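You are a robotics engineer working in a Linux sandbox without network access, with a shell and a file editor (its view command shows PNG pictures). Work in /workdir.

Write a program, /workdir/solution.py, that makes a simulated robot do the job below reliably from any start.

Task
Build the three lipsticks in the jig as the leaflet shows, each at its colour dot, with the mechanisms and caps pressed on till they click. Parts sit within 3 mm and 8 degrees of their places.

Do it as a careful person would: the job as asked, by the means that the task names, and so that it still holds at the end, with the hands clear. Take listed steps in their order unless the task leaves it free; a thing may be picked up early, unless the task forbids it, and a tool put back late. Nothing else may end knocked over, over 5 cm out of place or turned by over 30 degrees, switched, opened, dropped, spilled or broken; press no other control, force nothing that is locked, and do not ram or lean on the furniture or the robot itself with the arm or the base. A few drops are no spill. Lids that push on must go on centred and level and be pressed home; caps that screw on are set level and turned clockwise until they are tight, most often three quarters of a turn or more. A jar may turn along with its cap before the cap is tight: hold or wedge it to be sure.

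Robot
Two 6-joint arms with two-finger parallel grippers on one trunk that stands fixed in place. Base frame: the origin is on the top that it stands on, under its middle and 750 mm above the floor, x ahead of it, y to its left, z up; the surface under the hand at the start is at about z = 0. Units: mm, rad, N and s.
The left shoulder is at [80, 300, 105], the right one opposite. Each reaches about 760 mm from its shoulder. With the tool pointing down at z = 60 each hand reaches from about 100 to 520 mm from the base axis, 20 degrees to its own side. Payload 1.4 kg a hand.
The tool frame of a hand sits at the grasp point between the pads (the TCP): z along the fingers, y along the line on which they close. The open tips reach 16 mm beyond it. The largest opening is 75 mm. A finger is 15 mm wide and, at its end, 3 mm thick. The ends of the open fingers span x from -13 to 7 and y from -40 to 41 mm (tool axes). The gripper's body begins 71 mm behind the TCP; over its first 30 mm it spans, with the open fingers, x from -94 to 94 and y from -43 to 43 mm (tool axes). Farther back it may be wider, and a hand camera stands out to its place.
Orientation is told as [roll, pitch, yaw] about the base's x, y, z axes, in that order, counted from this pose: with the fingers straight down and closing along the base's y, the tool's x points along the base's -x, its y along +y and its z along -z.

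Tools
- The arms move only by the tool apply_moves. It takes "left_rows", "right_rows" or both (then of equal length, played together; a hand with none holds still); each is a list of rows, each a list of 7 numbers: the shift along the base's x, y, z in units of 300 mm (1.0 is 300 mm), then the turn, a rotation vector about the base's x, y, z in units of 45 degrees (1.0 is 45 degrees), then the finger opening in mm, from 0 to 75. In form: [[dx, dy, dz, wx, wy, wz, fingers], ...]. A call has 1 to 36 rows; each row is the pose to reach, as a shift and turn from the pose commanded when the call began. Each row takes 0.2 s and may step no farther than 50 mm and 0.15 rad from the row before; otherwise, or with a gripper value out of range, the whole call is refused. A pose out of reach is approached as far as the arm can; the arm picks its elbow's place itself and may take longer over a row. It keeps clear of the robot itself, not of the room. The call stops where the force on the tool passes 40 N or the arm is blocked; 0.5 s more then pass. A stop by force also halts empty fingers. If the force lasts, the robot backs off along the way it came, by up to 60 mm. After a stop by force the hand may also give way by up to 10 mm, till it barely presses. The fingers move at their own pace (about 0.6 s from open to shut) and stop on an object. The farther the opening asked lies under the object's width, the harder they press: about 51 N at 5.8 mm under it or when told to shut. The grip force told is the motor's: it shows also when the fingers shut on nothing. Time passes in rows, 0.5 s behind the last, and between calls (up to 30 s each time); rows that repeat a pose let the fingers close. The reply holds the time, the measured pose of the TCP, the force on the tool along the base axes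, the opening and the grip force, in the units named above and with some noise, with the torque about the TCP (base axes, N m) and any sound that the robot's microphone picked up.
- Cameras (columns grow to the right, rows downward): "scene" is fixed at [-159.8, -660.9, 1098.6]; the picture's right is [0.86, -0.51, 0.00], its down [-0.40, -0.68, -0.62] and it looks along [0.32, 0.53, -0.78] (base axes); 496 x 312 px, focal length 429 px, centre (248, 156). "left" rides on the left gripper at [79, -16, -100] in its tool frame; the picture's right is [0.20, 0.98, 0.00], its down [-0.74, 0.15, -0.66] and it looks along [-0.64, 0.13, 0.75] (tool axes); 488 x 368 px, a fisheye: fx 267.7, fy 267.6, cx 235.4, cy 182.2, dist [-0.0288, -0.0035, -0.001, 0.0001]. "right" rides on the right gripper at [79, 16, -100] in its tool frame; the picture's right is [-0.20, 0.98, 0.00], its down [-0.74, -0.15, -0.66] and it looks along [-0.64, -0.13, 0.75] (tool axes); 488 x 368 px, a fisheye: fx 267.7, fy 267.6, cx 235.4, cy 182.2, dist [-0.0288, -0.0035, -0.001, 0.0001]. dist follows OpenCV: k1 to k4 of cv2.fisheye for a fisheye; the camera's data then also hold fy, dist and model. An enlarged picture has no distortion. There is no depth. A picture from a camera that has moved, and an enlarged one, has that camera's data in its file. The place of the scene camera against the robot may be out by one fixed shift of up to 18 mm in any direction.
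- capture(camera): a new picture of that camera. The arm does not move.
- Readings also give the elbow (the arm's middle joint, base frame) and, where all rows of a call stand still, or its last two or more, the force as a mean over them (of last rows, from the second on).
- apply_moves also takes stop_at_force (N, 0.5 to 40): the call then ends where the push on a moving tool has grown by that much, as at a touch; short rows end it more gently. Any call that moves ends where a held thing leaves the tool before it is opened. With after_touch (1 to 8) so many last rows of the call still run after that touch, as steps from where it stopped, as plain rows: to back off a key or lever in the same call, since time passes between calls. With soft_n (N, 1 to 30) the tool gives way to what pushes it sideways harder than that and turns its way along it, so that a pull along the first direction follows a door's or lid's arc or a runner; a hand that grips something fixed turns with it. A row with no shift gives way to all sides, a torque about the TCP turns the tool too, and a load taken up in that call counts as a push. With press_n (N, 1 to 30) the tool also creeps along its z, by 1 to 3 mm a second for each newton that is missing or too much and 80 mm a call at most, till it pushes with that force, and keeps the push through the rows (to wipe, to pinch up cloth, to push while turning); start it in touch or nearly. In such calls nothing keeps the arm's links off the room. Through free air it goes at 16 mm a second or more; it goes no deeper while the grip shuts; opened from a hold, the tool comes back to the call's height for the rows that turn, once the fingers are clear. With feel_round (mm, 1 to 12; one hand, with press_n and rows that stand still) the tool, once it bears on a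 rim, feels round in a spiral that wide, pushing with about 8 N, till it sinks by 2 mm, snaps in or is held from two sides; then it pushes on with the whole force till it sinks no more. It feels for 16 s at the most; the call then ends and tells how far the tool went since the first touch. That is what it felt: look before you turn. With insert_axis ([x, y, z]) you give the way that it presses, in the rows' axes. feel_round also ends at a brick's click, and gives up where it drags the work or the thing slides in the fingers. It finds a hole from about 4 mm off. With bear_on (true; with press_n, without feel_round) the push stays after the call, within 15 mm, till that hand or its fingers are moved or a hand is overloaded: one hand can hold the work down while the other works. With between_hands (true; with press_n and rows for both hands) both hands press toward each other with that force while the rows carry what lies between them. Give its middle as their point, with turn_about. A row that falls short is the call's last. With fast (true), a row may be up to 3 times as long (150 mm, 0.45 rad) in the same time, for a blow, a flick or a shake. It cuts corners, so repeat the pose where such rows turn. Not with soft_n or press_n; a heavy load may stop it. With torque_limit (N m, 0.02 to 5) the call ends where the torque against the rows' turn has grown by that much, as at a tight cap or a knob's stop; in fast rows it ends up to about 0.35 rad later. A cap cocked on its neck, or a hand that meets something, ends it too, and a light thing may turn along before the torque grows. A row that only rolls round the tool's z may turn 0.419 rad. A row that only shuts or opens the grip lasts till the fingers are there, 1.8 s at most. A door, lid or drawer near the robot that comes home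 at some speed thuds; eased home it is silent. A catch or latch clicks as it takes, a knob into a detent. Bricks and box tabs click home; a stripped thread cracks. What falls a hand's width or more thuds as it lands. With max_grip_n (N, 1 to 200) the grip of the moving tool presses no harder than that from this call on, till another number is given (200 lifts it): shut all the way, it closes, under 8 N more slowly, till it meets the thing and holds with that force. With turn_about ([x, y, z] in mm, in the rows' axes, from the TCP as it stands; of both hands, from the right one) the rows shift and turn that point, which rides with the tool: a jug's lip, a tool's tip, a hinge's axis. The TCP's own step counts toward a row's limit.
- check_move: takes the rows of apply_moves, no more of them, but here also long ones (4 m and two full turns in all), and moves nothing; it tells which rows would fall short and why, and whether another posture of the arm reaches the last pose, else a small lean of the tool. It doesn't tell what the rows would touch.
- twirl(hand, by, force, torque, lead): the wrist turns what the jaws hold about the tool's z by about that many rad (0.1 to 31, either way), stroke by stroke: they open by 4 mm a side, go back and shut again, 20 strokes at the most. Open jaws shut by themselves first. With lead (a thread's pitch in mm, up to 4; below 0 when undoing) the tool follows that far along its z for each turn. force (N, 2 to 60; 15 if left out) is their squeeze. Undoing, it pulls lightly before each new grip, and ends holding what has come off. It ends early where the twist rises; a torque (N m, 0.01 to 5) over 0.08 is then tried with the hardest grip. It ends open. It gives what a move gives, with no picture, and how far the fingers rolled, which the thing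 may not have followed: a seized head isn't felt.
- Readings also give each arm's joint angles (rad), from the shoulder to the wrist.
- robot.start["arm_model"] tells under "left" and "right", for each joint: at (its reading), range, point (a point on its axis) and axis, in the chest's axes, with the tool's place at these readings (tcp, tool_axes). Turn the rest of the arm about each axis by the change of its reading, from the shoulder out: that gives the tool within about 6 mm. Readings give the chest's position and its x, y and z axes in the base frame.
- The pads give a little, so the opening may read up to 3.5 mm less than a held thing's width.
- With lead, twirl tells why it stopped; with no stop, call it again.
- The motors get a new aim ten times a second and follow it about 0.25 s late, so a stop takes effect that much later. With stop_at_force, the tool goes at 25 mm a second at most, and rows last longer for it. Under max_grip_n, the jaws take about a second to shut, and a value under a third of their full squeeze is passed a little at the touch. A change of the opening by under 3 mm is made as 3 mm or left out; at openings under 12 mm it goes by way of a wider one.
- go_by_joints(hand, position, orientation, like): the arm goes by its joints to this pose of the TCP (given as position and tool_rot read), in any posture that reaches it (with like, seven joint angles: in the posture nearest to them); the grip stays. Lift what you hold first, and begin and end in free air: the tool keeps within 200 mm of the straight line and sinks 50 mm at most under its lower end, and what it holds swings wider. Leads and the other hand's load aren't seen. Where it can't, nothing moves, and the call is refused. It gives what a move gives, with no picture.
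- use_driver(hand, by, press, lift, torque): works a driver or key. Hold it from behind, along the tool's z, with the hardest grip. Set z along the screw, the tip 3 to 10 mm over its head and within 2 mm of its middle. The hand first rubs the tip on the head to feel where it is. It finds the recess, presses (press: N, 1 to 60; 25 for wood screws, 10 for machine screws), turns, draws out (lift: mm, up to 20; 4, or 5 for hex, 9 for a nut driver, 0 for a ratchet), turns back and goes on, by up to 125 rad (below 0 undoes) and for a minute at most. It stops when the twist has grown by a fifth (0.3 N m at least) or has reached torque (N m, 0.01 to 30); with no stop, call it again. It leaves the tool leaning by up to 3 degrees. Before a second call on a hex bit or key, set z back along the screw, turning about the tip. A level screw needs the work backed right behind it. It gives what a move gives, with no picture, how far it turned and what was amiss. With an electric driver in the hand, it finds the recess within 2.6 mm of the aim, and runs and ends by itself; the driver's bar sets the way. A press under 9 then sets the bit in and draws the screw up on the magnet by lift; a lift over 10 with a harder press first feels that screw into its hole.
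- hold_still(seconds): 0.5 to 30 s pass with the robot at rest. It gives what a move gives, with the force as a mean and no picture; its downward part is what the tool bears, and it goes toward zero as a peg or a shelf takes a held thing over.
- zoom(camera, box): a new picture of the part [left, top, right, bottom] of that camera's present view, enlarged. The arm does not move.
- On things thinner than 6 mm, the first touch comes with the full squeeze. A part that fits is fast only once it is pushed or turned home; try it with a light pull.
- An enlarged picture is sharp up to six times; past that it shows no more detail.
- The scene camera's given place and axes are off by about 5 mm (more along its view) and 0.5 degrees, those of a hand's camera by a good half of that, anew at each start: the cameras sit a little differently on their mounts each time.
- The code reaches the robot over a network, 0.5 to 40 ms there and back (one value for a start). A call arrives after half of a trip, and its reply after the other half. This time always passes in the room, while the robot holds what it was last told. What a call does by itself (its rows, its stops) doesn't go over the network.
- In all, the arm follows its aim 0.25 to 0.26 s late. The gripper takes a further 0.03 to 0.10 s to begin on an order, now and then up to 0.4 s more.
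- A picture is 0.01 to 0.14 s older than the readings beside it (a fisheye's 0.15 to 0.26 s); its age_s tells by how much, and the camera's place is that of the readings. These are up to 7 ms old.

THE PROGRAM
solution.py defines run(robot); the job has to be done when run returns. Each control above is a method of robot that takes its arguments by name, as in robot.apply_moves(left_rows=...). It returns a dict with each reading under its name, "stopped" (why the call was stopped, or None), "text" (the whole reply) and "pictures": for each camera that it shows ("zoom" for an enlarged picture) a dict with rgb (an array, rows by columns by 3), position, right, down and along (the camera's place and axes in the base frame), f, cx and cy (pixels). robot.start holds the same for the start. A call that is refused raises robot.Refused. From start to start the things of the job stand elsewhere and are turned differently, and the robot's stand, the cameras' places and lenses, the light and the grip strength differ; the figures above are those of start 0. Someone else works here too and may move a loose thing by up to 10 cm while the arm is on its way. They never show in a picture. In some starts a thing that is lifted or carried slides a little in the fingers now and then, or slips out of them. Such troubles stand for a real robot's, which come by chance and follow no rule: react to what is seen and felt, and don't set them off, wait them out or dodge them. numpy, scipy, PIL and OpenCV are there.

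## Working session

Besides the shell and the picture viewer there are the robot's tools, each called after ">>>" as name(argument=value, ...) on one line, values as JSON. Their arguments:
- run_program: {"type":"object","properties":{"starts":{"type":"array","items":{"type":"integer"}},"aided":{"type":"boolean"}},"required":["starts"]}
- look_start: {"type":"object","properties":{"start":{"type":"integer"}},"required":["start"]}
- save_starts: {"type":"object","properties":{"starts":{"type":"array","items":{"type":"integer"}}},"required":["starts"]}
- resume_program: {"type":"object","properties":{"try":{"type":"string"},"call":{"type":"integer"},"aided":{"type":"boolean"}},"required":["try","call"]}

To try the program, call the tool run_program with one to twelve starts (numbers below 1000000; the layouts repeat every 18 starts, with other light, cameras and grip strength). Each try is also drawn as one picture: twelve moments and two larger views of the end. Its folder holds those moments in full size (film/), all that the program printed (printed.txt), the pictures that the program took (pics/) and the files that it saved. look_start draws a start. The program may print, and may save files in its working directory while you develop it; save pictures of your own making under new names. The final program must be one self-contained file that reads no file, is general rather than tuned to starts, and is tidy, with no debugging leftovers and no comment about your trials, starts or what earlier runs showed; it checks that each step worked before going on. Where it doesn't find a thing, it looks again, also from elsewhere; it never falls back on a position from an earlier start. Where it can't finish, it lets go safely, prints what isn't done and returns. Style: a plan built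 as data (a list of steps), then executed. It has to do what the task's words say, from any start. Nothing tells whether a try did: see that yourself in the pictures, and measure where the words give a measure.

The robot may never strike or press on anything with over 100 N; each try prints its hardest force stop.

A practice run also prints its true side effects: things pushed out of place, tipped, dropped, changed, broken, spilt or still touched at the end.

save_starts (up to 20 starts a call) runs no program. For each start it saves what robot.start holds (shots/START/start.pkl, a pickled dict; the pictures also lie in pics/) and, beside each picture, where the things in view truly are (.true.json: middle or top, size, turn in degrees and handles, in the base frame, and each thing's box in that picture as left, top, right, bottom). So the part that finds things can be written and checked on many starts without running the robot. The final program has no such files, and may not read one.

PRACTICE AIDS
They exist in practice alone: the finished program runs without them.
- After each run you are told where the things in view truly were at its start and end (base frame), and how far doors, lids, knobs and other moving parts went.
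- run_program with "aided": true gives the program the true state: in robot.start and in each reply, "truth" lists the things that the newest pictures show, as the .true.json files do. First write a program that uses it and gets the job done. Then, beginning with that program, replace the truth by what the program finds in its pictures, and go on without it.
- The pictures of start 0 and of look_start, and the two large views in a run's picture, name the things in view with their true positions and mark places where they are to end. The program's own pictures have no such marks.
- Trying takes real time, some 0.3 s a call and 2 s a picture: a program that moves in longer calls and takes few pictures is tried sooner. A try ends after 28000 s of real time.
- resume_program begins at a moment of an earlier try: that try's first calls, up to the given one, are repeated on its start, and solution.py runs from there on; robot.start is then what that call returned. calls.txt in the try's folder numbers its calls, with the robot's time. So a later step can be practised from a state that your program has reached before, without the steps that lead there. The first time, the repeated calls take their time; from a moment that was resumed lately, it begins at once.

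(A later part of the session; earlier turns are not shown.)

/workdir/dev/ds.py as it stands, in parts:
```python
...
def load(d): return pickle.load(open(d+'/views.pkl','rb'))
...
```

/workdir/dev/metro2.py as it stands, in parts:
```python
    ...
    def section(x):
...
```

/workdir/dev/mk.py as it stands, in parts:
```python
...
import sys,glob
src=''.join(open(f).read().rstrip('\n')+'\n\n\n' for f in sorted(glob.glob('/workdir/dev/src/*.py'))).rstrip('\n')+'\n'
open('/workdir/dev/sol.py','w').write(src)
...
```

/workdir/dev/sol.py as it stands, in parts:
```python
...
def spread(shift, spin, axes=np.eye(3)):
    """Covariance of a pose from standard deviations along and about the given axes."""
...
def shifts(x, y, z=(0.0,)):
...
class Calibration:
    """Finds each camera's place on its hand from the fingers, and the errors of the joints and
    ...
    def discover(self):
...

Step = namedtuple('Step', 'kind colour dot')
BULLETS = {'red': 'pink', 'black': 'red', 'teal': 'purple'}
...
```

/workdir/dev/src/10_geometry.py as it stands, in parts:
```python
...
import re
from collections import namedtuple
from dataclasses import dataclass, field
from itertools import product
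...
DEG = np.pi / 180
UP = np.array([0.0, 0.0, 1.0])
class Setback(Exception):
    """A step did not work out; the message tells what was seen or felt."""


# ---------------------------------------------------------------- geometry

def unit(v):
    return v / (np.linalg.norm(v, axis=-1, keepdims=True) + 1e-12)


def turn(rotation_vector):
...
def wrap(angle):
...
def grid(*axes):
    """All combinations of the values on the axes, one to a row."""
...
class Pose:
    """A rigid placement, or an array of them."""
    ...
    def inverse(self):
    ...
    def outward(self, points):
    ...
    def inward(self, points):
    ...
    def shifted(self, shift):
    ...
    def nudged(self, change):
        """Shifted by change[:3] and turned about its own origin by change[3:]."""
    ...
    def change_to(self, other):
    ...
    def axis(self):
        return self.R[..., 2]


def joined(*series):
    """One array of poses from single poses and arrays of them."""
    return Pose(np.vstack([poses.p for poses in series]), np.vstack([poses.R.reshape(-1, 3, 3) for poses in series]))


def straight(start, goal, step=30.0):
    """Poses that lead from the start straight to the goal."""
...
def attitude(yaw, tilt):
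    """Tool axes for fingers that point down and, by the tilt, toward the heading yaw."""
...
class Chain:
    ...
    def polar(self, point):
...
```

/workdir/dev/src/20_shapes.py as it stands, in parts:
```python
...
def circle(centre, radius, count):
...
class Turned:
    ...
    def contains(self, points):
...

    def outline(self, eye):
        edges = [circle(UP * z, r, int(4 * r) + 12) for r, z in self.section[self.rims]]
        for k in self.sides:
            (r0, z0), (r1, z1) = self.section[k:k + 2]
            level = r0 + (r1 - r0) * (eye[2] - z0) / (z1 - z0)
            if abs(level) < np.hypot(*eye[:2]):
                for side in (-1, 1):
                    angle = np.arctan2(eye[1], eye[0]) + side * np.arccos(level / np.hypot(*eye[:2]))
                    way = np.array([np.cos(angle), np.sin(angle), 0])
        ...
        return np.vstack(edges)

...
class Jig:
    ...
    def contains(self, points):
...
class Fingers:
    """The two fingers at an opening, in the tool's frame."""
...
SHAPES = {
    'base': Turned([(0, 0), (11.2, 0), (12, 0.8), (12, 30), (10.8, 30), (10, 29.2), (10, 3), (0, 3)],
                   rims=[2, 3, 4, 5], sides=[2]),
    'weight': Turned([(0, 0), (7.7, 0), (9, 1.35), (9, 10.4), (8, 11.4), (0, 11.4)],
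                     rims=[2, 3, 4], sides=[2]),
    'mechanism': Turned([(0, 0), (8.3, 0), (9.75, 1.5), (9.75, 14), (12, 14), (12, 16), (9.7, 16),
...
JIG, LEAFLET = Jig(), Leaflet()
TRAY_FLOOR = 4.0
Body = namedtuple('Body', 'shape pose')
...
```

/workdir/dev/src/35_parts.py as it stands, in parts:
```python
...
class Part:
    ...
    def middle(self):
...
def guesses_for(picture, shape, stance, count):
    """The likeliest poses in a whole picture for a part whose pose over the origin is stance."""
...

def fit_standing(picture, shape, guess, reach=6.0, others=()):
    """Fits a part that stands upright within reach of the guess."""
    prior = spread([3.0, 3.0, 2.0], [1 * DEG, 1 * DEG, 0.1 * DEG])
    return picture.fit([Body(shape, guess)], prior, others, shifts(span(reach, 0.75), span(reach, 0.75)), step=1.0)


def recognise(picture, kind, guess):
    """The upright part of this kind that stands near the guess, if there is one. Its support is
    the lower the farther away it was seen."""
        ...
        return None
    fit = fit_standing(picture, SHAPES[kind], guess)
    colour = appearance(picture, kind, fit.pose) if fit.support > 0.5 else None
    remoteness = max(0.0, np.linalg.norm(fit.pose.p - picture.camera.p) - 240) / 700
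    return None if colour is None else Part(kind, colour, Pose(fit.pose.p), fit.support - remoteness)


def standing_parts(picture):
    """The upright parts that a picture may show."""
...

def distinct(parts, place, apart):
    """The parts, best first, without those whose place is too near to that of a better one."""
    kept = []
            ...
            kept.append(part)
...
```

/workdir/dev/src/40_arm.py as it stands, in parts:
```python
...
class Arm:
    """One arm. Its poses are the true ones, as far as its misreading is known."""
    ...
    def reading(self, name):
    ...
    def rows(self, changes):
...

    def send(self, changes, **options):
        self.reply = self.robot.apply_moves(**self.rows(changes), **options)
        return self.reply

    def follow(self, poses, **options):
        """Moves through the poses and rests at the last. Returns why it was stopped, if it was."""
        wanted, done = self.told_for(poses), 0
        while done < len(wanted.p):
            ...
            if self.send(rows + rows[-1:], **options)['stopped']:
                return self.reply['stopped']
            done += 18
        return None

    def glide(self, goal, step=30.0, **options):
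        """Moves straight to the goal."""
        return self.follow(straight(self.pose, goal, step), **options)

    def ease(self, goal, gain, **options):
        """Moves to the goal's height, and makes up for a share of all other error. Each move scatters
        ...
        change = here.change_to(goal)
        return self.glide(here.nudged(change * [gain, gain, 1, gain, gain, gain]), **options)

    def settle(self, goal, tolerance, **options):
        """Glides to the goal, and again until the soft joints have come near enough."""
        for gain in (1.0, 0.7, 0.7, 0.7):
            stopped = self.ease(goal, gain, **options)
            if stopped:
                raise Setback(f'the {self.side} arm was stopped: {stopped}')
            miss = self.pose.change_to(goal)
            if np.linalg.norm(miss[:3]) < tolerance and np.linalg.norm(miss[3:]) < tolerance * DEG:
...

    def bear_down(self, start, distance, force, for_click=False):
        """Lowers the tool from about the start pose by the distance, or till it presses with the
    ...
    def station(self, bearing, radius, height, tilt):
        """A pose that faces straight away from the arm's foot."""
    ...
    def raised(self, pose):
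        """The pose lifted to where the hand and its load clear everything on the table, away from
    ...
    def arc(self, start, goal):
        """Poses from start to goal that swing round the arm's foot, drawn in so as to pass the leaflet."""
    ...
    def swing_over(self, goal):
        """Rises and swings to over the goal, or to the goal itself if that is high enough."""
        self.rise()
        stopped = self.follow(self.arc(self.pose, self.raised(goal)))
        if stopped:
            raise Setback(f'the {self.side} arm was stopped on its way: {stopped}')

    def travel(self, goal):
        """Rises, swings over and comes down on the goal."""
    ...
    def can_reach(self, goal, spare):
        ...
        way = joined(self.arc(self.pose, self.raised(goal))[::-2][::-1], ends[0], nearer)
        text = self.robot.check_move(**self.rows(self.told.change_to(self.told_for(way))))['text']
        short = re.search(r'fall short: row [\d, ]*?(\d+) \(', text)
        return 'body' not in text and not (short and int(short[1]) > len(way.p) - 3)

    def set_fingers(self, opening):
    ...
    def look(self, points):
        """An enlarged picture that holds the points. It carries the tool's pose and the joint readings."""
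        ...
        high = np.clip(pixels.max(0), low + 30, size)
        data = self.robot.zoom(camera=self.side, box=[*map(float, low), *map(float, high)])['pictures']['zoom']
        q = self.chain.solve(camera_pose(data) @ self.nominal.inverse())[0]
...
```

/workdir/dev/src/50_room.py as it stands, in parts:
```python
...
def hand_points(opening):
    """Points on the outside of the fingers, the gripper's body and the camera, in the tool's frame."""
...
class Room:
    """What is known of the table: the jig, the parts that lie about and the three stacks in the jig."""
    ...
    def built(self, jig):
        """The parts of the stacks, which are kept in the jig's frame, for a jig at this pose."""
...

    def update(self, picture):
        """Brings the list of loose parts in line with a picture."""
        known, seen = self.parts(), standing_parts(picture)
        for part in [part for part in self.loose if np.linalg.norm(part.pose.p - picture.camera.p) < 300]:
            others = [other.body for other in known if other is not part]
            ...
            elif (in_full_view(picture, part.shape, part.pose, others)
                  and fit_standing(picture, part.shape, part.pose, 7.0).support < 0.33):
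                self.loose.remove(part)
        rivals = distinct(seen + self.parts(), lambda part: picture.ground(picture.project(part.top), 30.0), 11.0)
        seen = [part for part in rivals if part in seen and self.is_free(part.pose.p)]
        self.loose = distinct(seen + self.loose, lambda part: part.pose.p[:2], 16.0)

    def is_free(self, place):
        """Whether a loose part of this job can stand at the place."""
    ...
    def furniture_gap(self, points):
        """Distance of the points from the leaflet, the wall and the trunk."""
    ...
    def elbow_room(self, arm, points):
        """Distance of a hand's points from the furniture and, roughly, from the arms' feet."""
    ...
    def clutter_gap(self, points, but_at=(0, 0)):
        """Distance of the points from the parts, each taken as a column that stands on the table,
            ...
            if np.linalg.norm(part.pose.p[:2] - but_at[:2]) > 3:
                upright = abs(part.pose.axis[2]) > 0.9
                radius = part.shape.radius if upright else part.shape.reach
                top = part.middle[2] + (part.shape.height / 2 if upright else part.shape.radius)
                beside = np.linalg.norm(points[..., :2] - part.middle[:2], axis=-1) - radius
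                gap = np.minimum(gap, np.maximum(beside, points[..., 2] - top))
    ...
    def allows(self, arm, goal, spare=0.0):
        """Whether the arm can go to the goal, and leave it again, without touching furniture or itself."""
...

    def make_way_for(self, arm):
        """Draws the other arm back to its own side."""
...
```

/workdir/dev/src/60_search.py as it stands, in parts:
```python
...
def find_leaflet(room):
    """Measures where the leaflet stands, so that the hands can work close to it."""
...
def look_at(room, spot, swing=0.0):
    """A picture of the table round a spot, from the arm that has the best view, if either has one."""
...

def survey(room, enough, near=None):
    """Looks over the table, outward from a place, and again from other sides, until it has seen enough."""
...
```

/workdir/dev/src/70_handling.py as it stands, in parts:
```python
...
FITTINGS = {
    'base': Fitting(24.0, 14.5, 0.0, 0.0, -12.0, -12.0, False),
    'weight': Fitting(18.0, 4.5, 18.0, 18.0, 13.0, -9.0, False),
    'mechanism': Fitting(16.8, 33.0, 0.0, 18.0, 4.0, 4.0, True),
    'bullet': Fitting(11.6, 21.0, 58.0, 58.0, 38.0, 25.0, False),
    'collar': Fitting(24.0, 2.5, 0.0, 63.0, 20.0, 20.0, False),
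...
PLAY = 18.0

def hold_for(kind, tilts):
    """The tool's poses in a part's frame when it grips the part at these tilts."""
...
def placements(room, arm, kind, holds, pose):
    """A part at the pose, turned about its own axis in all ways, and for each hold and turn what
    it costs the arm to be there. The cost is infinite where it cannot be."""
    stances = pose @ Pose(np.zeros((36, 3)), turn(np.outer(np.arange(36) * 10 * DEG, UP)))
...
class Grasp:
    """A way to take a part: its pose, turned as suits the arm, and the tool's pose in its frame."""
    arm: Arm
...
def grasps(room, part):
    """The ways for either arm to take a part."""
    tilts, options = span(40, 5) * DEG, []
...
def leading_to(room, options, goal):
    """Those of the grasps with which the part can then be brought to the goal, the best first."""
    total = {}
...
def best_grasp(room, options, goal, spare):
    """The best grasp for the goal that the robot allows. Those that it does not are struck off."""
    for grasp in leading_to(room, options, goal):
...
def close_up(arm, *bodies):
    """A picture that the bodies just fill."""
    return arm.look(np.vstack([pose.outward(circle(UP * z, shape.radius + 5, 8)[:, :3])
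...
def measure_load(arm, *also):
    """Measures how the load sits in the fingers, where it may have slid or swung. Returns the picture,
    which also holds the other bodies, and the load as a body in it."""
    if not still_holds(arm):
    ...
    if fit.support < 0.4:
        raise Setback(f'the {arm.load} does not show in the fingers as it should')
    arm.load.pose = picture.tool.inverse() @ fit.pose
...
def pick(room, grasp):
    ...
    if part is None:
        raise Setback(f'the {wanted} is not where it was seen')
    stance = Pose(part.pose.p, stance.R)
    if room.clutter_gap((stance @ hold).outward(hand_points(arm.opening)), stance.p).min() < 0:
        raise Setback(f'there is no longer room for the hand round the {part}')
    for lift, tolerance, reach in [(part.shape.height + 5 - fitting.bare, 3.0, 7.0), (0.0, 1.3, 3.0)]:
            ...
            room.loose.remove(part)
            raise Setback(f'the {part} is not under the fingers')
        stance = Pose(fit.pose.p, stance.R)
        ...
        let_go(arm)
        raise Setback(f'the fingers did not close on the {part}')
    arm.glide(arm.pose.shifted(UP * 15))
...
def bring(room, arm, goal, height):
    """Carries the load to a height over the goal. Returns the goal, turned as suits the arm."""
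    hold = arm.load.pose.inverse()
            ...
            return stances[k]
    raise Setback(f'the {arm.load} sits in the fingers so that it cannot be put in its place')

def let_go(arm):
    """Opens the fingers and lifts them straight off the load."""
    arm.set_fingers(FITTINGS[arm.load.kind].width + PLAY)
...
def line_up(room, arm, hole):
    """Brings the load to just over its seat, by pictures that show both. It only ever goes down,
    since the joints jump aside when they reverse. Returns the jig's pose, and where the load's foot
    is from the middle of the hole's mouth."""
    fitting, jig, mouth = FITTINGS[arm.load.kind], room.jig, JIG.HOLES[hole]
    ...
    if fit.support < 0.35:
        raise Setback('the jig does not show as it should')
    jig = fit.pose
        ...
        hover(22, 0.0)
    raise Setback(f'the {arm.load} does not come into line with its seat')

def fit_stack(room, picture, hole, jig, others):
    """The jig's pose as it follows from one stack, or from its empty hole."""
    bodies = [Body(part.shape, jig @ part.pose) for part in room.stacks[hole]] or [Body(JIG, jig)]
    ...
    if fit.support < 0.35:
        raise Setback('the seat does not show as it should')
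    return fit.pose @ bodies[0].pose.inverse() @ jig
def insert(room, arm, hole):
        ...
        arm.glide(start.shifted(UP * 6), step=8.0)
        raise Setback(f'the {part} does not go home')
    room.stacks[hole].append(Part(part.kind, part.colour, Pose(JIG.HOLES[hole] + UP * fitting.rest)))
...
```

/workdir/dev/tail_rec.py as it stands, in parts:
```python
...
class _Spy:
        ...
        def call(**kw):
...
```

View /tmp/m.png

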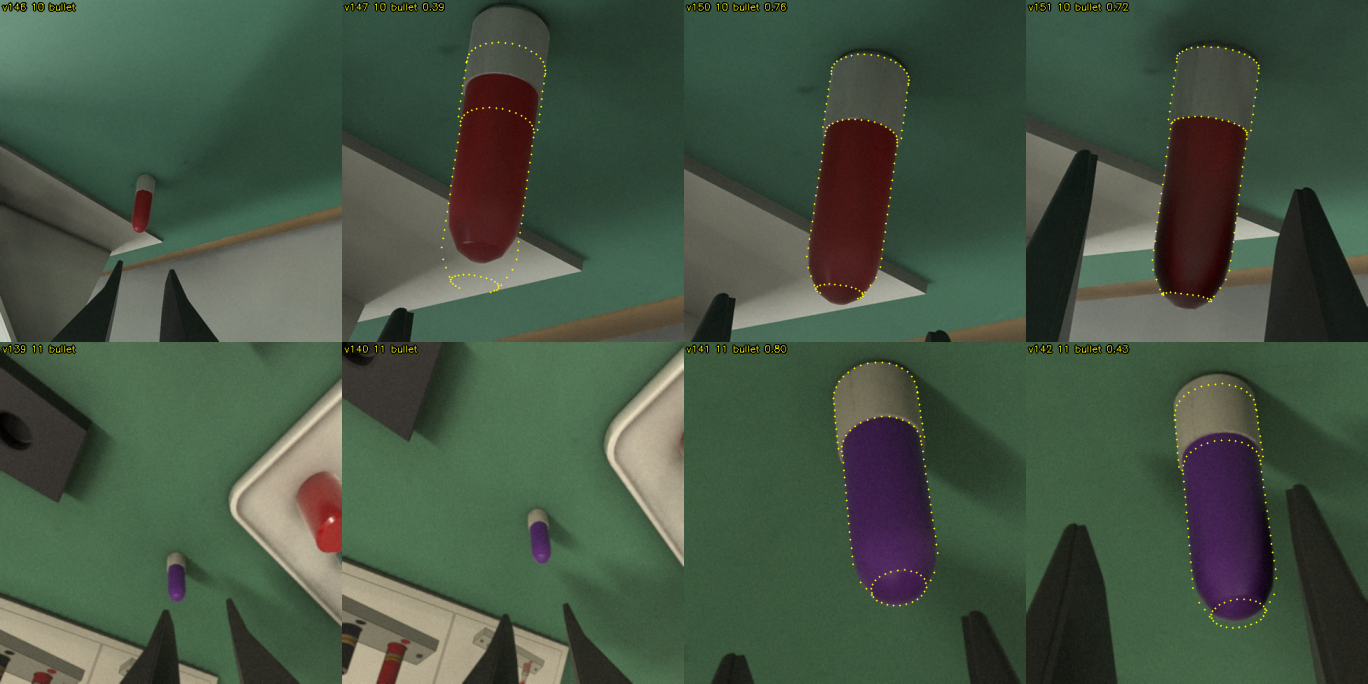

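```bash
cd /workdir; cp -r dev/src dev/src_ctx4
python - <<'E'
import re
def sub(f,a,b,n=1):
    p='/workdir/dev/src/'+f; s=open(p).read(); assert s.count(a)>=1,(f,a); open(p,'w').write(s.replace(a,b,n))
# geometry
sub('10_geometry.py','from collections import namedtuple','from collections import Counter, namedtuple')
sub('10_geometry.py','''    """A step did not work out; the message tells what was seen or felt."""
''','''    """A step did not work out; the message tells what was seen or felt."""
    weight = 1


class DeadEnd(Setback):
    """A setback after which another try has little hope."""
    weight = 8
''')
sub('10_geometry.py','''        return self.R[..., 2]

''','''        return self.R[..., 2]

    @property
    def upright(self):
        return self.axis[2] > 0.9

''')
# shapes
sub('20_shapes.py','''    def outline(self, eye):
        edges = [circle(UP * z, r''','''    def depth(self, rise):
        """How far the part reaches below its middle when its axis has this upward component."""
        r, z = self.section.T
        return np.max(r * np.sqrt(max(0.0, 1 - rise ** 2)) - (z - self.height / 2) * rise)

    def lying(self, heading):
        """The part's pose when it rests on its side over the origin, with its top toward the heading."""
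        dip = min(np.arange(9) * DEG, key=lambda dip: self.depth(-np.sin(dip)))
        R = turn(UP * heading) @ turn([0, 90 * DEG + dip, 0])
        return Pose(UP * self.depth(R[2, 2]) - R @ self.middle, R)

    def outline(self, eye):
        edges = [circle(UP * z, r''')
# parts
sub('35_parts.py','''def fit_standing(picture, shape, guess, reach=6.0, others=()):
    """Fits a part that stands upright within reach of the guess."""
    prior = spread([3.0, 3.0, 2.0], [1 * DEG, 1 * DEG, 0.1 * DEG])
    return picture.fit([Body(shape, guess)], prior, others, shifts(span(reach, 0.75), span(reach, 0.75)), step=1.0)
''','''def fit_resting(picture, shape, guess, reach=6.0):
    """Fits a part that stands or lies within reach of the guess, and keeps it as level as that."""
    x, y, yaw = grid(span(reach, 0.75), span(reach, 0.75), span(0 if guess.upright else 9, 3) * DEG).T
    prior = spread([3.0, 3.0, 2.0], np.array([1, 1, 0.1 if guess.upright else 6]) * DEG)
    fit = picture.fit([Body(shape, guess)], prior, changes=np.c_[x, y, np.zeros((len(x), 3)), yaw], step=1.0)
    return fit._replace(pose=guess.nudged(guess.change_to(fit.pose) * [1, 1, 1, 0, 0, 1]))
''')
sub('35_parts.py','fit = fit_standing(picture, SHAPES[kind], guess)','fit = fit_resting(picture, SHAPES[kind], guess)')
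sub('35_parts.py','''def distinct(parts''','''def lying_parts(picture, kind):
    """The parts of this kind that a picture may show on their side."""
    shape = SHAPES[kind]
    guesses = [guess for heading in np.arange(36) * 10 * DEG
               for guess in guesses_for(picture, shape, shape.lying(heading).shifted(UP * TRAY_FLOOR / 2), 3)]
    found = [recognise(picture, kind, guess) for _, guess in sorted(guesses, key=lambda guess: -guess[0])[:24]]
    return [part for part in found if part]


def distinct(parts''')
sub('35_parts.py','Part(kind, colour, Pose(fit.pose.p), fit.support','Part(kind, colour, fit.pose, fit.support')
sub('35_parts.py','"""The upright part of this kind that stands near the guess','"""The part of this kind that rests near the guess')
# arm
sub('40_arm.py','''    def send(self, changes, **options):
        self.reply = self.robot.apply_moves(**self.rows(changes), **options)
        return self.reply

    def follow(self, poses, **options):
        """Moves through the poses and rests at the last. Returns why it was stopped, if it was."""
''','''    def call(self, control, **arguments):
        try:
            return getattr(self.robot, control)(**arguments)
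        except self.robot.Refused as refusal:
            raise Setback(f'the robot refused a call: {refusal}') from refusal

    @property
    def empty(self):
        """Whether the fingers have shut on nothing."""
        return self.reading('width') < 3

    def send(self, changes, **options):
        self.reply = self.call('apply_moves', **self.rows(changes), **options)
        if self.load and self.empty:
            raise Setback(f'the {self.load} is not between the fingers')
        return self.reply

    def follow(self, poses, **options):
        """Moves through the poses and rests at the last."""
''')
sub('40_arm.py','''                return self.reply['stopped']
            done += 18
        return None
''','''                raise Setback(f"the {self.side} arm was stopped: {self.reply['stopped']}")
            done += 18
''')
sub('40_arm.py','return self.follow(straight(self.pose, goal, step), **options)','self.follow(straight(self.pose, goal, step), **options)')
sub('40_arm.py','return self.glide(here.nudged','self.glide(here.nudged')
sub('40_arm.py','''            stopped = self.ease(goal, gain, **options)
            if stopped:
                raise Setback(f'the {self.side} arm was stopped: {stopped}')
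''','''            self.ease(goal, gain, **options)
''')
sub('40_arm.py','''        stopped = self.follow(self.arc(self.pose, self.raised(goal)))
        if stopped:
            raise Setback(f'the {self.side} arm was stopped on its way: {stopped}')
''','''        self.follow(self.arc(self.pose, self.raised(goal)))
''')
sub('40_arm.py',"self.robot.check_move(**self.rows","self.call('check_move', **self.rows")
sub('40_arm.py',"return 'body' not in text and not","return 'body' not in text and 'other arm' not in text and not")
sub('40_arm.py',"self.robot.zoom(camera=","self.call('zoom', camera=")
# room
sub('50_room.py','fit_standing(picture','fit_resting(picture')
sub('50_room.py','''    def update(self, picture):
        """Brings the list of loose parts in line with a picture."""
        known, seen = self.parts(), standing_parts(picture)
''','''    def carrier(self):
        return next((arm for arm in self.arms if arm.load), None)

    def update(self, picture, fallen=()):
        """Brings the list of loose parts in line with a picture. Parts of the fallen kinds and colours
        are sought on their sides too."""
        known, seen = self.parts(), standing_parts(picture)
        seen += [part for kind, colour in fallen for part in lying_parts(picture, kind) if part.colour == colour]
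''')
sub('50_room.py','self.is_free(part.pose.p)]','self.is_free(part.middle)]')
sub('50_room.py','lambda part: part.pose.p[:2], 16.0)','lambda part: part.middle[:2], 16.0)')
sub('50_room.py','''                upright = abs(part.pose.axis[2]) > 0.9
                radius = part.shape.radius if upright else part.shape.reach
                top = part.middle[2] + (part.shape.height / 2 if upright else part.shape.radius)
''','''                radius = part.shape.radius if part.pose.upright else part.shape.reach
                top = part.middle[2] + part.shape.depth(-part.pose.axis[2])
''')
s=open('/workdir/dev/src/50_room.py').read()
s=s[:s.index('    def make_way_for')]+'''    def park(self, arm):
        """Draws an arm back to its own side and raises its hand."""
        for bearing in -arm.inward * np.array([25, 10, 0]) * DEG:
            rest = arm.station(bearing, 200, 420, 70 * DEG)
            if self.jig and self.furniture_gap(rest.outward(hand_points(arm.WIDE))).min() > 10:
                break
        if np.linalg.norm(arm.pose.p - rest.p) > 40:
            arm.swing_over(rest)

    def make_way_for(self, arm):
        self.park(self.arms[arm is self.arms[0]])
'''
open('/workdir/dev/src/50_room.py','w').write(s)
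# search
s=open('/workdir/dev/src/60_search.py').read()
s=s[:s.index('def survey')]+'''def survey(room, missing, near=None):
    """Looks over the table, and again from other sides, until nothing is missing. Given a place, it
    looks outward from there for parts that may have fallen over, and stops at once when it has them."""
    for swing, shift in [(0, 0), (45, 55), (-45, -55)]:
        spots = [np.array([x + shift / 2, room.jig.p[1] + y + shift, 20.0])
                 for k, y in enumerate(span(340, 170)) for x in [110, 270, 430][::(-1) ** k]]
        if near is not None:
            spots = [np.r_[near[:2], 20.0]] + sorted(spots, key=lambda spot: np.linalg.norm(spot - near))
        for spot in spots:
            if near is not None and not missing():
                return
            picture = look_at(room, spot, swing * DEG)
            if picture:
                room.update(picture, () if near is None else missing())
        if not missing():
            return
'''
open('/workdir/dev/src/60_search.py','w').write(s)
E
cat > /tmp/new70.py <<'E'
def hold_for(kind, tilts):
    """The tool's poses in a part's frame when it grips the part at these tilts. Fingers that come
    square to the part reach a little past its axis."""
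    R = attitude(0.0, tilts)
    height = FITTINGS[kind].bare + 5.6 * np.sin(np.abs(tilts)) + np.cos(tilts)
    past = np.interp(np.abs(tilts), [50 * DEG, 90 * DEG], [0.0, 3.5])
    return Pose(np.multiply.outer(height, UP) - R @ Fingers.PINCH + past[:, None] * R[..., 2], R)


def placements(room, arm, kind, holds, pose):
    """A part at the pose, turned about its own axis in all ways, and for each hold and turn what
    it costs the arm to be there. The cost is infinite where it cannot be."""
    stances = pose @ Pose(np.zeros((36, 3)), turn(np.outer(np.arange(36) * 10 * DEG, UP)))
    tools = stances[None] @ holds[:, None]
    across = tools.R[..., 1]
    swing = wrap(np.arctan2(-across[..., 0], across[..., 1]) - arm.chain.polar(pose.p)[1])
    costs = np.full(swing.shape, np.inf)
    fair = ((abs(swing) < 110 * DEG) & (abs(across[..., 2]) < 0.12) & (tools.axis[..., 2] < -0.45)
            & (arm.chain.polar(tools.p)[0] < 660))
    if fair.any():
        tools, shape = tools[fair], SHAPES[kind]
        points = (tools[:, None] @ Pose(hand_points(FITTINGS[kind].width + PLAY))).p
        sight = pose.p + ((tools @ arm.mount).p - pose.p)[:, None] * np.linspace(0.1, 0.9, 25)[:, None]
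        margin = np.minimum(arm.margin(tools), arm.margin(tools.shifted(UP * 50)))
        clutter, furniture = room.clutter_gap(points, pose.p).min(-1), room.furniture_gap(points).min(-1)
        floor = min(pose.outward(shape.middle)[2] - shape.depth(pose.axis[2]), TRAY_FLOOR)
        grounded = ((points[..., 2] < floor) | JIG.contains(room.jig.inward(points) + UP * 4)).any(-1)
        cost = ((swing[fair] / (60 * DEG)) ** 2 + 3 * np.clip(1 - margin / 0.25, 0, 1) ** 2
                + 8 * np.clip(1 - clutter / 14, 0, 1) ** 2 + 5 * np.clip(1 - furniture / 35, 0, 1) ** 2
                + 3 * np.clip(1 - room.elbow_room(arm, points).min(-1) / 35, 0, 2.5) ** 2
                + 4 * np.clip(1 - room.clutter_gap(sight, pose.p).min(-1) / 14, 0, 1.5) ** 2
                + (arm.chain.polar(tools.p)[0] / 450) ** 4)
        costs[fair] = np.where((margin > 0.03) & (clutter > 2) & (furniture > 6) & ~grounded, cost, np.inf)
    return stances, costs


@dataclass(eq=False)
class Grasp:
    """A way to take a part: its pose, turned as suits the arm, and the tool's pose in its frame."""
    arm: Arm
    part: Part
    stance: Pose
    hold: Pose
    cost: float

    @property
    def tool(self):
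        return self.stance @ self.hold


def grasps(room, part):
    """The ways for either arm to take a part."""
    tilts, options = (span(40, 5) if part.pose.upright else np.array([45, 50, 55, 90, -90])) * DEG, []
    holds = hold_for(part.kind, tilts)
    for arm in room.arms:
        stances, costs = placements(room, arm, part.kind, holds, part.pose)
        for hold, tilt, some in zip(holds, tilts, costs):
            options += [Grasp(arm, part, stances[k], hold, cost + ((tilt - 8 * DEG) / (20 * DEG)) ** 2)
                        for k, cost in enumerate(some) if cost < np.inf]
    return options


def leading_to(room, options, goal):
    """Those of the grasps with which the part can then be brought to the goal, the best first."""
    total = {}
    for arm in room.arms:
        own = [grasp for grasp in options if grasp.arm is arm]
        holds = {id(grasp.hold): grasp.hold for grasp in own}
        if own:
            later = dict(zip(holds, placements(room, arm, own[0].part.kind, joined(*holds.values()), goal)[1].min(1)))
            total.update({grasp: grasp.cost + later[id(grasp.hold)] for grasp in own})
    return sorted((grasp for grasp in total if total[grasp] < np.inf), key=total.get)


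def best_grasp(room, options, goal, spare):
    """The best grasp for the goal that the robot allows. Those that it does not are struck off."""
    for grasp in leading_to(room, options, goal):
        if room.allows(grasp.arm, grasp.tool, spare):
            return grasp
        options.remove(grasp)
    return None


def free_spots(room, kind, near, lying=False):
    """Poses for a part on the bare table between the robot and the jig, the nearest first."""
    places = grid([135, 165, 195, 225], room.jig.p[1] + span(360, 30), [0])
    x, y, _ = room.jig.inward(places).T
    free = (room.clutter_gap(places) > 35) & ((x < -70) | (abs(y) > 150))
    for centre, radius in [(place, 70) for place in room.trays] + [(arm.chain.foot, 170) for arm in room.arms]:
        free &= np.linalg.norm(places[:, :2] - centre[:2], axis=1) > radius
    stances = [Pose(np.zeros(3))] + [SHAPES[kind].lying(heading) for heading in np.arange(8 * lying) * 45 * DEG]
    return [stance.shifted(place) for place in sorted(places[free], key=lambda place: np.linalg.norm(place - near))
            for stance in stances]


def close_up(arm, *bodies):
    """A picture that the bodies just fill."""
    return arm.look(np.vstack([pose.outward(circle(UP * z, shape.radius + 5, 8)[:, :3])
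                               for shape, pose in bodies for z in (-4, shape.height + 3)]))


def measure_load(arm, *also):
    """Measures how the load sits in the fingers, where it may have slid or swung. Returns the picture,
    which also holds the other bodies, and the load as a body in it."""
    own, shape = arm.load.pose, arm.load.shape
    own = own.nudged(np.r_[0, -own.p[1], 0, np.cross(own.axis, unit(own.axis * [1, 0, 1]))])
    picture = close_up(arm, Body(shape, arm.pose @ own), *also)
    pose, pinch, across = picture.tool @ own, picture.tool.outward(Fingers.PINCH), picture.tool.R[:, 1]
    axes = np.c_[np.cross(across, pose.axis), across, pose.axis]
    prior = spread([2.0, 1.0, 2.0], np.array([0.5, 3.0, 0.1]) * DEG, axes)
    fit = picture.fit([Body(shape, pose)], prior, step=0.9)
    for reach, good in [(1.0, 1.0), (2.5, 0.45)]:
        if fit.support < good:
            ahead, along, pitch = grid(span(4 * reach, 0.8), span(8 * reach, 0.8), span(12 * reach, 1.5) * DEG).T
            spins = np.outer(pitch, across)
            changes = np.c_[np.c_[ahead, 0 * ahead, along] @ axes.T + np.cross(spins, pose.p - pinch), spins]
            moved = picture.fit([Body(shape, pose)], prior * reach ** 2, changes=changes, step=0.9)
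            fit = moved if moved.support > fit.support + 0.05 * reach else fit
    if fit.support < 0.35:
        raise Setback(f'the {arm.load} does not show in the fingers as it should')
    arm.load.pose = picture.tool.inverse() @ fit.pose
    return picture, Body(shape, fit.pose)


def pick(room, grasp):
    """Takes a loose part."""
    arm, wanted, fitting = grasp.arm, grasp.part, FITTINGS[grasp.part.kind]
    arm.opening = fitting.width + PLAY
    arm.travel(grasp.tool.shifted(UP * max(0.0, 68 - grasp.stance.p[2] - fitting.bare * wanted.pose.upright)))
    room.update(arm.look(wanted.middle + grid([-50, 50], [-65, 65], [-20, 25])))
    part = next((part for part in room.loose
                 if str(part) == str(wanted) and np.linalg.norm(part.pose.p - wanted.pose.p) < 14), None)
    if part is None:
        raise Setback(f'the {wanted} is not where it was seen')
    stance = Pose(part.pose.p, grasp.stance.R)
    if room.clutter_gap((stance @ grasp.hold).outward(hand_points(arm.opening)), stance.p).min() < 0:
        raise Setback(f'there is no longer room for the hand round the {part}')
    room.loose.remove(part)
    grip(grasp, stance)


def grip(grasp, stance):
    """Comes down on a part that is at about this pose, by pictures, and lifts it. It is then the
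    arm's load, with its pose in the tool's frame."""
    arm, part, fitting = grasp.arm, grasp.part, FITTINGS[grasp.part.kind]
    clear = part.shape.height + 5 - fitting.bare if stance.upright else part.shape.radius + 10
    for lift, tolerance, reach in [(clear, 3.0, 9.0), (0.0, 1.3, 4.0)]:
        arm.settle((stance @ grasp.hold).shifted(UP * lift), tolerance, step=10.0, stop_at_force=15)
        picture = close_up(arm, Body(part.shape, stance))
        fit = fit_resting(picture, part.shape, stance, reach)
        if fit.support < 0.45:
            raise Setback(f'the {part} is not under the fingers')
        stance = fit.pose
    arm.load = Part(part.kind, part.colour, picture.tool.inverse() @ stance)
    if abs(arm.set_fingers(0.0) + 1.5 - fitting.width) > 2.5:
        let_go(arm)
        raise Setback(f'the fingers did not close on the {part}')
    arm.glide(arm.pose.shifted(UP * 15))
    measure_load(arm)


def bring(room, arm, goal, height):
    """Carries the load to a height over the goal. Returns the goal, turned as suits the arm."""
    hold = arm.load.pose.inverse()
    stances, (costs,) = placements(room, arm, arm.load.kind, hold[None], goal)
    for k in np.argsort(costs):
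        if costs[k] < np.inf and room.allows(arm, stances[k] @ hold):
            arm.travel(stances[k].shifted(UP * height) @ hold)
            return stances[k]
    raise Setback(f'the {arm.load} sits in the fingers so that it cannot be put in its place')


def let_go(arm):
    """Opens the fingers and lifts them straight off the load."""
    kind, arm.load = arm.load.kind, None
    arm.set_fingers(FITTINGS[kind].width + PLAY)
    arm.glide(arm.pose.shifted(UP * 45), step=12.0)


def put_down(room, arm, spot):
    """Sets the load down on the table."""
    part = arm.load
    start = bring(room, arm, spot, 30.0).shifted(UP * 10)
    with suppress(Setback):
        measure_load(arm)
    arm.settle(start @ part.pose.inverse(), 2.0)
    arm.bear_down(start @ part.pose.inverse(), 20.0, 3.0)
    room.loose.append(Part(part.kind, part.colour, spot.shifted(((arm.pose @ part.pose).p - spot.p) * [1, 1, 0])))
    let_go(arm)


def set_aside(room, arm):
    """Sets the load down on the nearest free spot where the arm can, upright if possible."""
    kind, hold = arm.load.kind, arm.load.pose.inverse()[None]
    for spot in sorted(free_spots(room, kind, arm.pose.p, lying=True), key=lambda spot: not spot.upright):
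        if placements(room, arm, kind, hold, spot)[1].min() < 8:
            return put_down(room, arm, spot)
    raise DeadEnd(f'there is no free spot for the {arm.load}')


# ---------------------------------------------------------------- putting parts in

def sight_jig(room, arm, hole, height, others=()):
    """The jig's pose as it shows to an arm that is over one of its holes."""
    picture = arm.look(room.jig.outward(JIG.HOLES[hole] + grid([-40, 32], [-85, 85], [0, height])))
    fit = picture.fit([Body(JIG, room.jig)] + [part.body for part in room.built(room.jig)], spread(5.0, 0.7 * DEG),
                      others, shifts(span(12, 1.5), span(12, 1.5), span(6, 2)), step=2.5)
    if fit.support < 0.35:
        raise Setback('the jig does not show as it should')
    return fit.pose


def stack_bodies(room, hole, jig):
    return [Body(part.shape, jig @ part.pose) for part in room.stacks[hole]]


def fit_stack(room, picture, hole, jig, others):
    """The jig's pose as it follows from one stack, or from its empty hole."""
    bodies = stack_bodies(room, hole, jig) or [Body(JIG, jig)]
    fit = picture.fit(bodies, spread(1.5, 0.1 * DEG), [*others, Body(JIG, jig)],
                      shifts(span(4, 0.5), span(4, 0.5)), step=0.8)
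    if fit.support < 0.35:
        raise Setback('the seat does not show as it should')
    return fit.pose @ bodies[0].pose.inverse() @ jig


def line_up(room, arm, hole):
    """Brings the load to just over its seat, by pictures that show both. It only ever goes down,
    since the joints jump aside when they reverse. Returns the jig's pose, and where the load's foot
    is from the middle of the hole's mouth, in the jig's axes."""
    fitting, mouth = FITTINGS[arm.load.kind], JIG.HOLES[hole]
    spin = room.jig.R.T @ bring(room, arm, room.seat(hole, fitting.release), fitting.entry - fitting.release + 27).R
    jig = sight_jig(room, arm, hole, fitting.entry, [measure_load(arm)[1]])

    def hover(gap, gain):
        arm.ease(jig @ Pose(mouth + UP * (fitting.entry + gap), spin) @ arm.load.pose.inverse(), gain)

    for _ in range(4):
        hover(17, 1.0)
        gap = 17
        for _ in range(8):
            hover(min(gap - 2.5, max(gap - 6, 3.5)), 0.6)
            picture, held = measure_load(arm, Body(SHAPES['collar'], jig @ Pose(mouth + UP * (fitting.entry - 15))))
            jig = fit_stack(room, picture, hole, jig, [held])
            foot = jig.inward(held.pose.p) - mouth
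            gap = foot[2] - fitting.entry
            if gap < 5.5:
                break
        if gap < 5.5 and np.hypot(*foot[:2]) < 1.7:
            return jig, foot
        hover(22, 0.0)
    raise Setback(f'the {arm.load} does not come into line with its seat')


def insert(room, arm, hole):
    """Lines the load up and pushes it home. Returns the jig's pose."""
    part, fitting = arm.load, FITTINGS[arm.load.kind]
    jig, foot = line_up(room, arm, hole)
    start = arm.pose.shifted(jig.R @ (foot * [-0.6, -0.6, 0]))
    bare = part.pose.inward([Fingers.TIP, Fingers.FLARE[0]])[:, 2].min()
    distance = foot[2] - max(fitting.release, fitting.ledge - bare + 0.5)
    home = arm.bear_down(start, distance - 3 * fitting.clicks, 8.0)[0] > distance - (6.0 if fitting.clicks else 1.6)
    if home and fitting.clicks:
        home = arm.bear_down(start, distance, 30.0, for_click=True)[1]
    if not home:
        arm.glide(start.shifted(UP * 6), step=8.0)
        raise Setback(f'the {part} does not go home')
    return jig


def find_on_stack(room, arm, hole, jig, part):
    """Where a part, given in its place in the jig's frame, shows on top of its stack, and how far that
    is above its place. None if it does not show there."""
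    expected = Body(part.shape, jig @ part.pose)
    picture = close_up(arm, Body(part.shape, expected.pose.shifted(UP * 6)),
                       Body(SHAPES['base'], jig @ Pose(JIG.HOLES[hole] - UP * 8)))
    jig = fit_stack(room, picture, hole, jig, [expected])
    fit = picture.fit([Body(part.shape, jig @ part.pose)], spread([0.5, 0.5, 3.0], 0.5 * DEG),
                      [Body(JIG, jig), *stack_bodies(room, hole, jig)],
                      shifts(span(1, 0.5), span(1, 0.5), np.arange(-3, 14, 0.5)), step=0.8)
    return (fit.pose.p, jig.inward(fit.pose.p)[2] - part.pose.p[2]) if fit.support > 0.42 else None
E
python - <<'E'
p='/workdir/dev/src/70_handling.py'; s=open(p).read()
open(p,'w').write(s[:s.index('def hold_for')]+open('/tmp/new70.py').read())
p='/workdir/dev/src/10_geometry.py'; s=open(p).read()
open(p,'w').write(s.replace('from dataclasses','from contextlib import suppress\nfrom dataclasses',1))
E
cat > dev/src/80_job.py <<'E'
# ---------------------------------------------------------------- the job

Step = namedtuple('Step', 'kind colour dot')
BULLETS = {'red': 'pink', 'black': 'red', 'teal': 'purple'}
PLAN = [Step(kind, {'base': dot, 'cap': dot, 'bullet': bullet}.get(kind, ''), dot)
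        for kind in ('base', 'weight', 'mechanism', 'bullet', 'collar', 'cap') for dot, bullet in BULLETS.items()]


def missing(room):
    """The kinds and colours of which fewer parts are known than the plan needs."""
    return Counter(step[:2] for step in PLAN) - Counter((part.kind, part.colour) for part in room.parts())


def prepare(room):
    calibration = Calibration(room)
    calibration.discover()
    for arm in room.arms:
        calibration.perform(arm)
    find_leaflet(room)
    survey(room, lambda: missing(room))
    room.trays = [part.pose.p for part in room.loose if part.kind != 'bullet']


class Effort:
    """The work on one step of the plan, which is taken up again after each setback. Its actions
    return True once the part is known to be in its place."""
    PATIENCE = 16

    def __init__(self, room, step):
        self.room, self.hole, self.fitting = room, room.holes[step.dot], FITTINGS[step.kind]
        self.part = Part(step.kind, step.colour, Pose(JIG.HOLES[self.hole] + UP * self.fitting.rest))
        self.near, self.tried, self.jams = room.jig.p, [], 0
        self.released = self.felt_home = False

    def perform(self):
        patience = self.PATIENCE
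        while patience > 0:
            action = self.place if self.room.carrier() else self.inspect if self.released else self.fetch
            try:
                if action():
                    self.room.stacks[self.hole].append(self.part)
                    return
                patience, trouble = patience - 0.5, Setback(f'the {self.part} is still not in its place')
            except Setback as setback:
                patience, trouble = patience - setback.weight, setback
                self.check_hold()
        raise trouble

    def check_hold(self):
        """Notes where the load was lost, if it was."""
        arm = self.room.carrier()
        if arm:
            with suppress(Setback):
                arm.set_fingers(0.0)
            if arm.empty:
                self.near, arm.load = arm.pose.p, None
                self.released = np.linalg.norm((self.near - self.room.seat(self.hole, 0).p)[:2]) < 60
                arm.opening = self.fitting.width + PLAY

    def sought(self):
        return [name for name in missing(self.room) if name == (self.part.kind, self.part.colour)]

    def fetch(self):
        """Finds the part and picks it up. If it cannot go straight to the jig, it is put down where it can."""
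        survey(self.room, self.sought, self.near)
        if self.sought() and self.felt_home:
            return True
        grasp, spot = self.choose_grasp()
        self.near, self.jams, self.felt_home = grasp.part.pose.p, 0, False
        self.tried.append(grasp)
        pick(self.room, grasp)
        if spot:
            put_down(self.room, grasp.arm, spot)
        return False

    def is_fresh(self, grasp):
        """Whether a grasp is unlike those that were tried, and its arm has not failed there twice."""
        alike = [np.linalg.norm(other.tool.change_to(grasp.tool)[3:]) < 20 * DEG for other in self.tried
                 if other.arm is grasp.arm and np.linalg.norm(other.stance.p - grasp.stance.p) < 12]
        return len(alike) < 2 and not any(alike)

    def choose_grasp(self):
        """How to take the part, and where to put it down first if it cannot go straight to the jig."""
        room, kind = self.room, self.part.kind
        parts = [part for part in room.loose if str(part) == str(self.part)]
        if not parts:
            raise DeadEnd(f'the {self.part} is nowhere to be seen')
        seat = room.seat(self.hole, self.fitting.release)
        every = [grasp for part in parts for grasp in grasps(room, part)]
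        for spare, options in [(6.0, [grasp for grasp in every if self.is_fresh(grasp)]), (1.0, every)]:
            grasp = best_grasp(room, options, seat, spare)
            if grasp:
                return grasp, None
            for spot in free_spots(room, kind, parts[0].pose.p, lying=not parts[0].pose.upright):
                if leading_to(room, options, spot) and leading_to(room, grasps(room, Part(kind, '', spot)), seat):
                    grasp = best_grasp(room, options, spot, spare)
                    if grasp:
                        return grasp, spot
        room.loose = [part for part in room.loose if part not in parts]
        raise DeadEnd(f'neither arm can get at the {self.part}')

    def place(self):
        """Puts the load in and checks it. After three failures it is set down, to be taken anew."""
        arm = self.room.carrier()
        self.jams += 1
        if self.jams > 3:
            set_aside(self.room, arm)
            return False
        jig = insert(self.room, arm, self.hole)
        self.released = self.felt_home = True
        let_go(arm)
        return self.is_home(find_on_stack(self.room, arm, self.hole, jig, self.part))

    def is_home(self, found):
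        """A part that clicks is home only if that was heard, any other if it is low enough."""
        return bool(found) and (self.felt_home if self.fitting.clicks else found[1] < 4.0)

    def inspect(self):
        """Looks at the stack from another side, and takes the part off if it is there but not home."""
        room, self.released = self.room, False
        there = Part(self.part.kind, self.part.colour, room.seat(self.hole, self.fitting.release))
        options = [grasp for grasp in grasps(room, there) if grasp.tool.axis[2] < -0.99]
        grasp = best_grasp(room, options, there.pose, 1.0)
        if grasp is None:
            return False
        arm = grasp.arm
        arm.opening = self.fitting.width + PLAY
        arm.travel(grasp.tool.shifted(UP * 55))
        found = find_on_stack(room, arm, self.hole, sight_jig(room, arm, self.hole, self.fitting.entry), self.part)
        if self.is_home(found):
            return True
        if found and not self.felt_home:
            grip(grasp, Pose(found[0], grasp.stance.R))
        return False


def free_hands(room):
    """Sets down whatever is still held."""
    for _ in range(3):
        arm = room.carrier()
        if arm and arm.empty:
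            arm.load = None
        elif arm:
            with suppress(Setback):
                set_aside(room, arm)


def run(robot):
    room = Room([Arm(robot, side) for side in ('left', 'right')])
    undone = list(PLAN)
    try:
        prepare(room)
    except Setback as setback:
        print(f'Cannot begin: {setback}.')
    else:
        for step in PLAN:
            if step == next(other for other in undone if other.dot == step.dot) and not room.carrier():
                try:
                    Effort(room, step).perform()
                    undone.remove(step)
                except Setback as setback:
                    print(f'Stopped at the {step.dot} dot: {setback}.')
                    free_hands(room)
    for arm in room.arms:
        with suppress(Setback):
            room.park(arm)
    for step in undone:
        print('Not done:', *filter(None, step[1::-1]), f'at the {step.dot} dot.')
    if not undone:
        print('All three lipsticks are built.')
E
python dev/mk.py; cat dev/plan0.py | head -40; cat dev/ds.py
```

```text
1609 lines
from ds import *
import pickle,time
LAB,TF=pickle.load(open('/tmp/det1.pkl','rb'))
from det0 import kind_of
class R_:
    def __init__(s,k): s.start=pickle.load(open(f'/workdir/shots/{k}/start.pkl','rb'))
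def make(s):
    D=load(SURVEY[s]);A,b,T=TF[s];r=R_(s);room=Room([Arm(r,k) for k in('left','right')]);room.jig=Pose(*D['jig'])
    L=[v for v in D['views'] if v['tag']=='leaflet']
    if L:
        picture=pic(L[0]);usual=room.jig@LEAFLET.USUAL
        x, y, yaw = grid(span(44, 4), span(40, 4), span(12, 2) * DEG).T
        prior = spread([20, 20, 3], np.array([0.5, 3, 4]) * DEG)
        room.leaflet = max((picture.fit([Body(LEAFLET, usual.shifted([0, aside, 0]))], prior,changes=np.c_[x, y, np.zeros((len(x), 3)), yaw], step=8.0) for aside in (-80, 0, 80)),key=lambda fit: fit.support).pose
    for n,p in T:
        k=kind_of(n);room.loose.append(Part(k,n.split()[0] if k in('base','cap','bullet') else '',Pose(np.r_[A@p+b,0 if k=='bullet' else 4])))
    room.holes=dict(red=0,black=1,teal=2)
    return room
if __name__=='__main__':
  for s in range(18):
    room=make(s);out=[];t=time.time()
    for step in PLAN:
        hole=room.holes[step.dot];seat=room.jig@Pose(JIG.HOLES[hole]+UP*FITTINGS[step.kind].release)
        c=[plan_grasp(room,p,seat) for p in fitting_parts(room,step)]
        if c:
            g=min(c,key=lambda g:g.cost);room.loose.remove(g.part)
            out.append('%s%d:%.0f'%(g.arm.side[0],round(np.degrees(np.arccos(-g.hold.R[2,2]))),g.cost))
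        else: out.append('?')
        room.stacks[hole].append(Part(step.kind,step.colour,Pose(JIG.HOLES[hole]+UP*FITTINGS[step.kind].rest)))
    print(s,*out,'%.0fs'%(time.time()-t))
"""offline access to recorded views"""
import sys,glob,pickle,re
sys.path.insert(0,'/workdir/dev')
from sol import *
np.set_printoptions(suppress=True,precision=2,linewidth=170)
SURVEY={int(re.search(r'start(\d+)',d).group(1)):d for d in sorted(glob.glob('/workdir/runs/01[2345]_start*'))}
def load(d): return pickle.load(open(d+'/views.pkl','rb'))
def pic(v):
    rgb=cv2.imdecode(v['png'],1); tool=Pose(*v['tool'])
    p=Picture(dict(rgb=rgb,f=v['f'],cx=v['cx'],cy=v['cy']),Pose(*v['cam']),[Body(Fingers(v['width']),tool)])
    p.rgb=rgb;p.tool=tool; return p
def truth(D):
    T={}
    for v in D['views']:
        for t in v['truth'] or []: T[(t['name'],tuple(t['centre']))]=t
    return list(T.values())
def draw(p,bodies,colour=(255,255,0),img=None,scale=1):
    img=cv2.resize(p.rgb,None,fx=scale,fy=scale,interpolation=cv2.INTER_CUBIC) if img is None else img
    if bodies:
        for u in p.project(p.outline(bodies)[:,:3])*scale: cv2.circle(img,tuple(int(x) for x in u),0 if scale==1 else 1,colour,-1)
    return img
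def sheet(imgs,cols,out='/tmp/m.png',scale=1.0):
    imgs=[cv2.resize(i,None,fx=scale,fy=scale,interpolation=cv2.INTER_AREA) if scale!=1 else i for i in imgs]
    h=max(i.shape[0] for i in imgs);w=max(i.shape[1] for i in imgs)
    M=np.zeros((h*((len(imgs)+cols-1)//cols),w*cols,3),np.uint8)
    for k,i in enumerate(imgs): M[k//cols*h:k//cols*h+i.shape[0],k%cols*w:k%cols*w+i.shape[1]]=i
    cv2.imwrite(out,M[...,::-1])
def label(img,text,at=(3,14),colour=(255,255,0)):
    img=np.ascontiguousarray(img); cv2.putText(img,str(text),tuple(int(a) for a in at),0,0.45,(0,0,0),3); cv2.putText(img,str(text),tuple(int(a) for a in at),0,0.45,colour,1); return img
```

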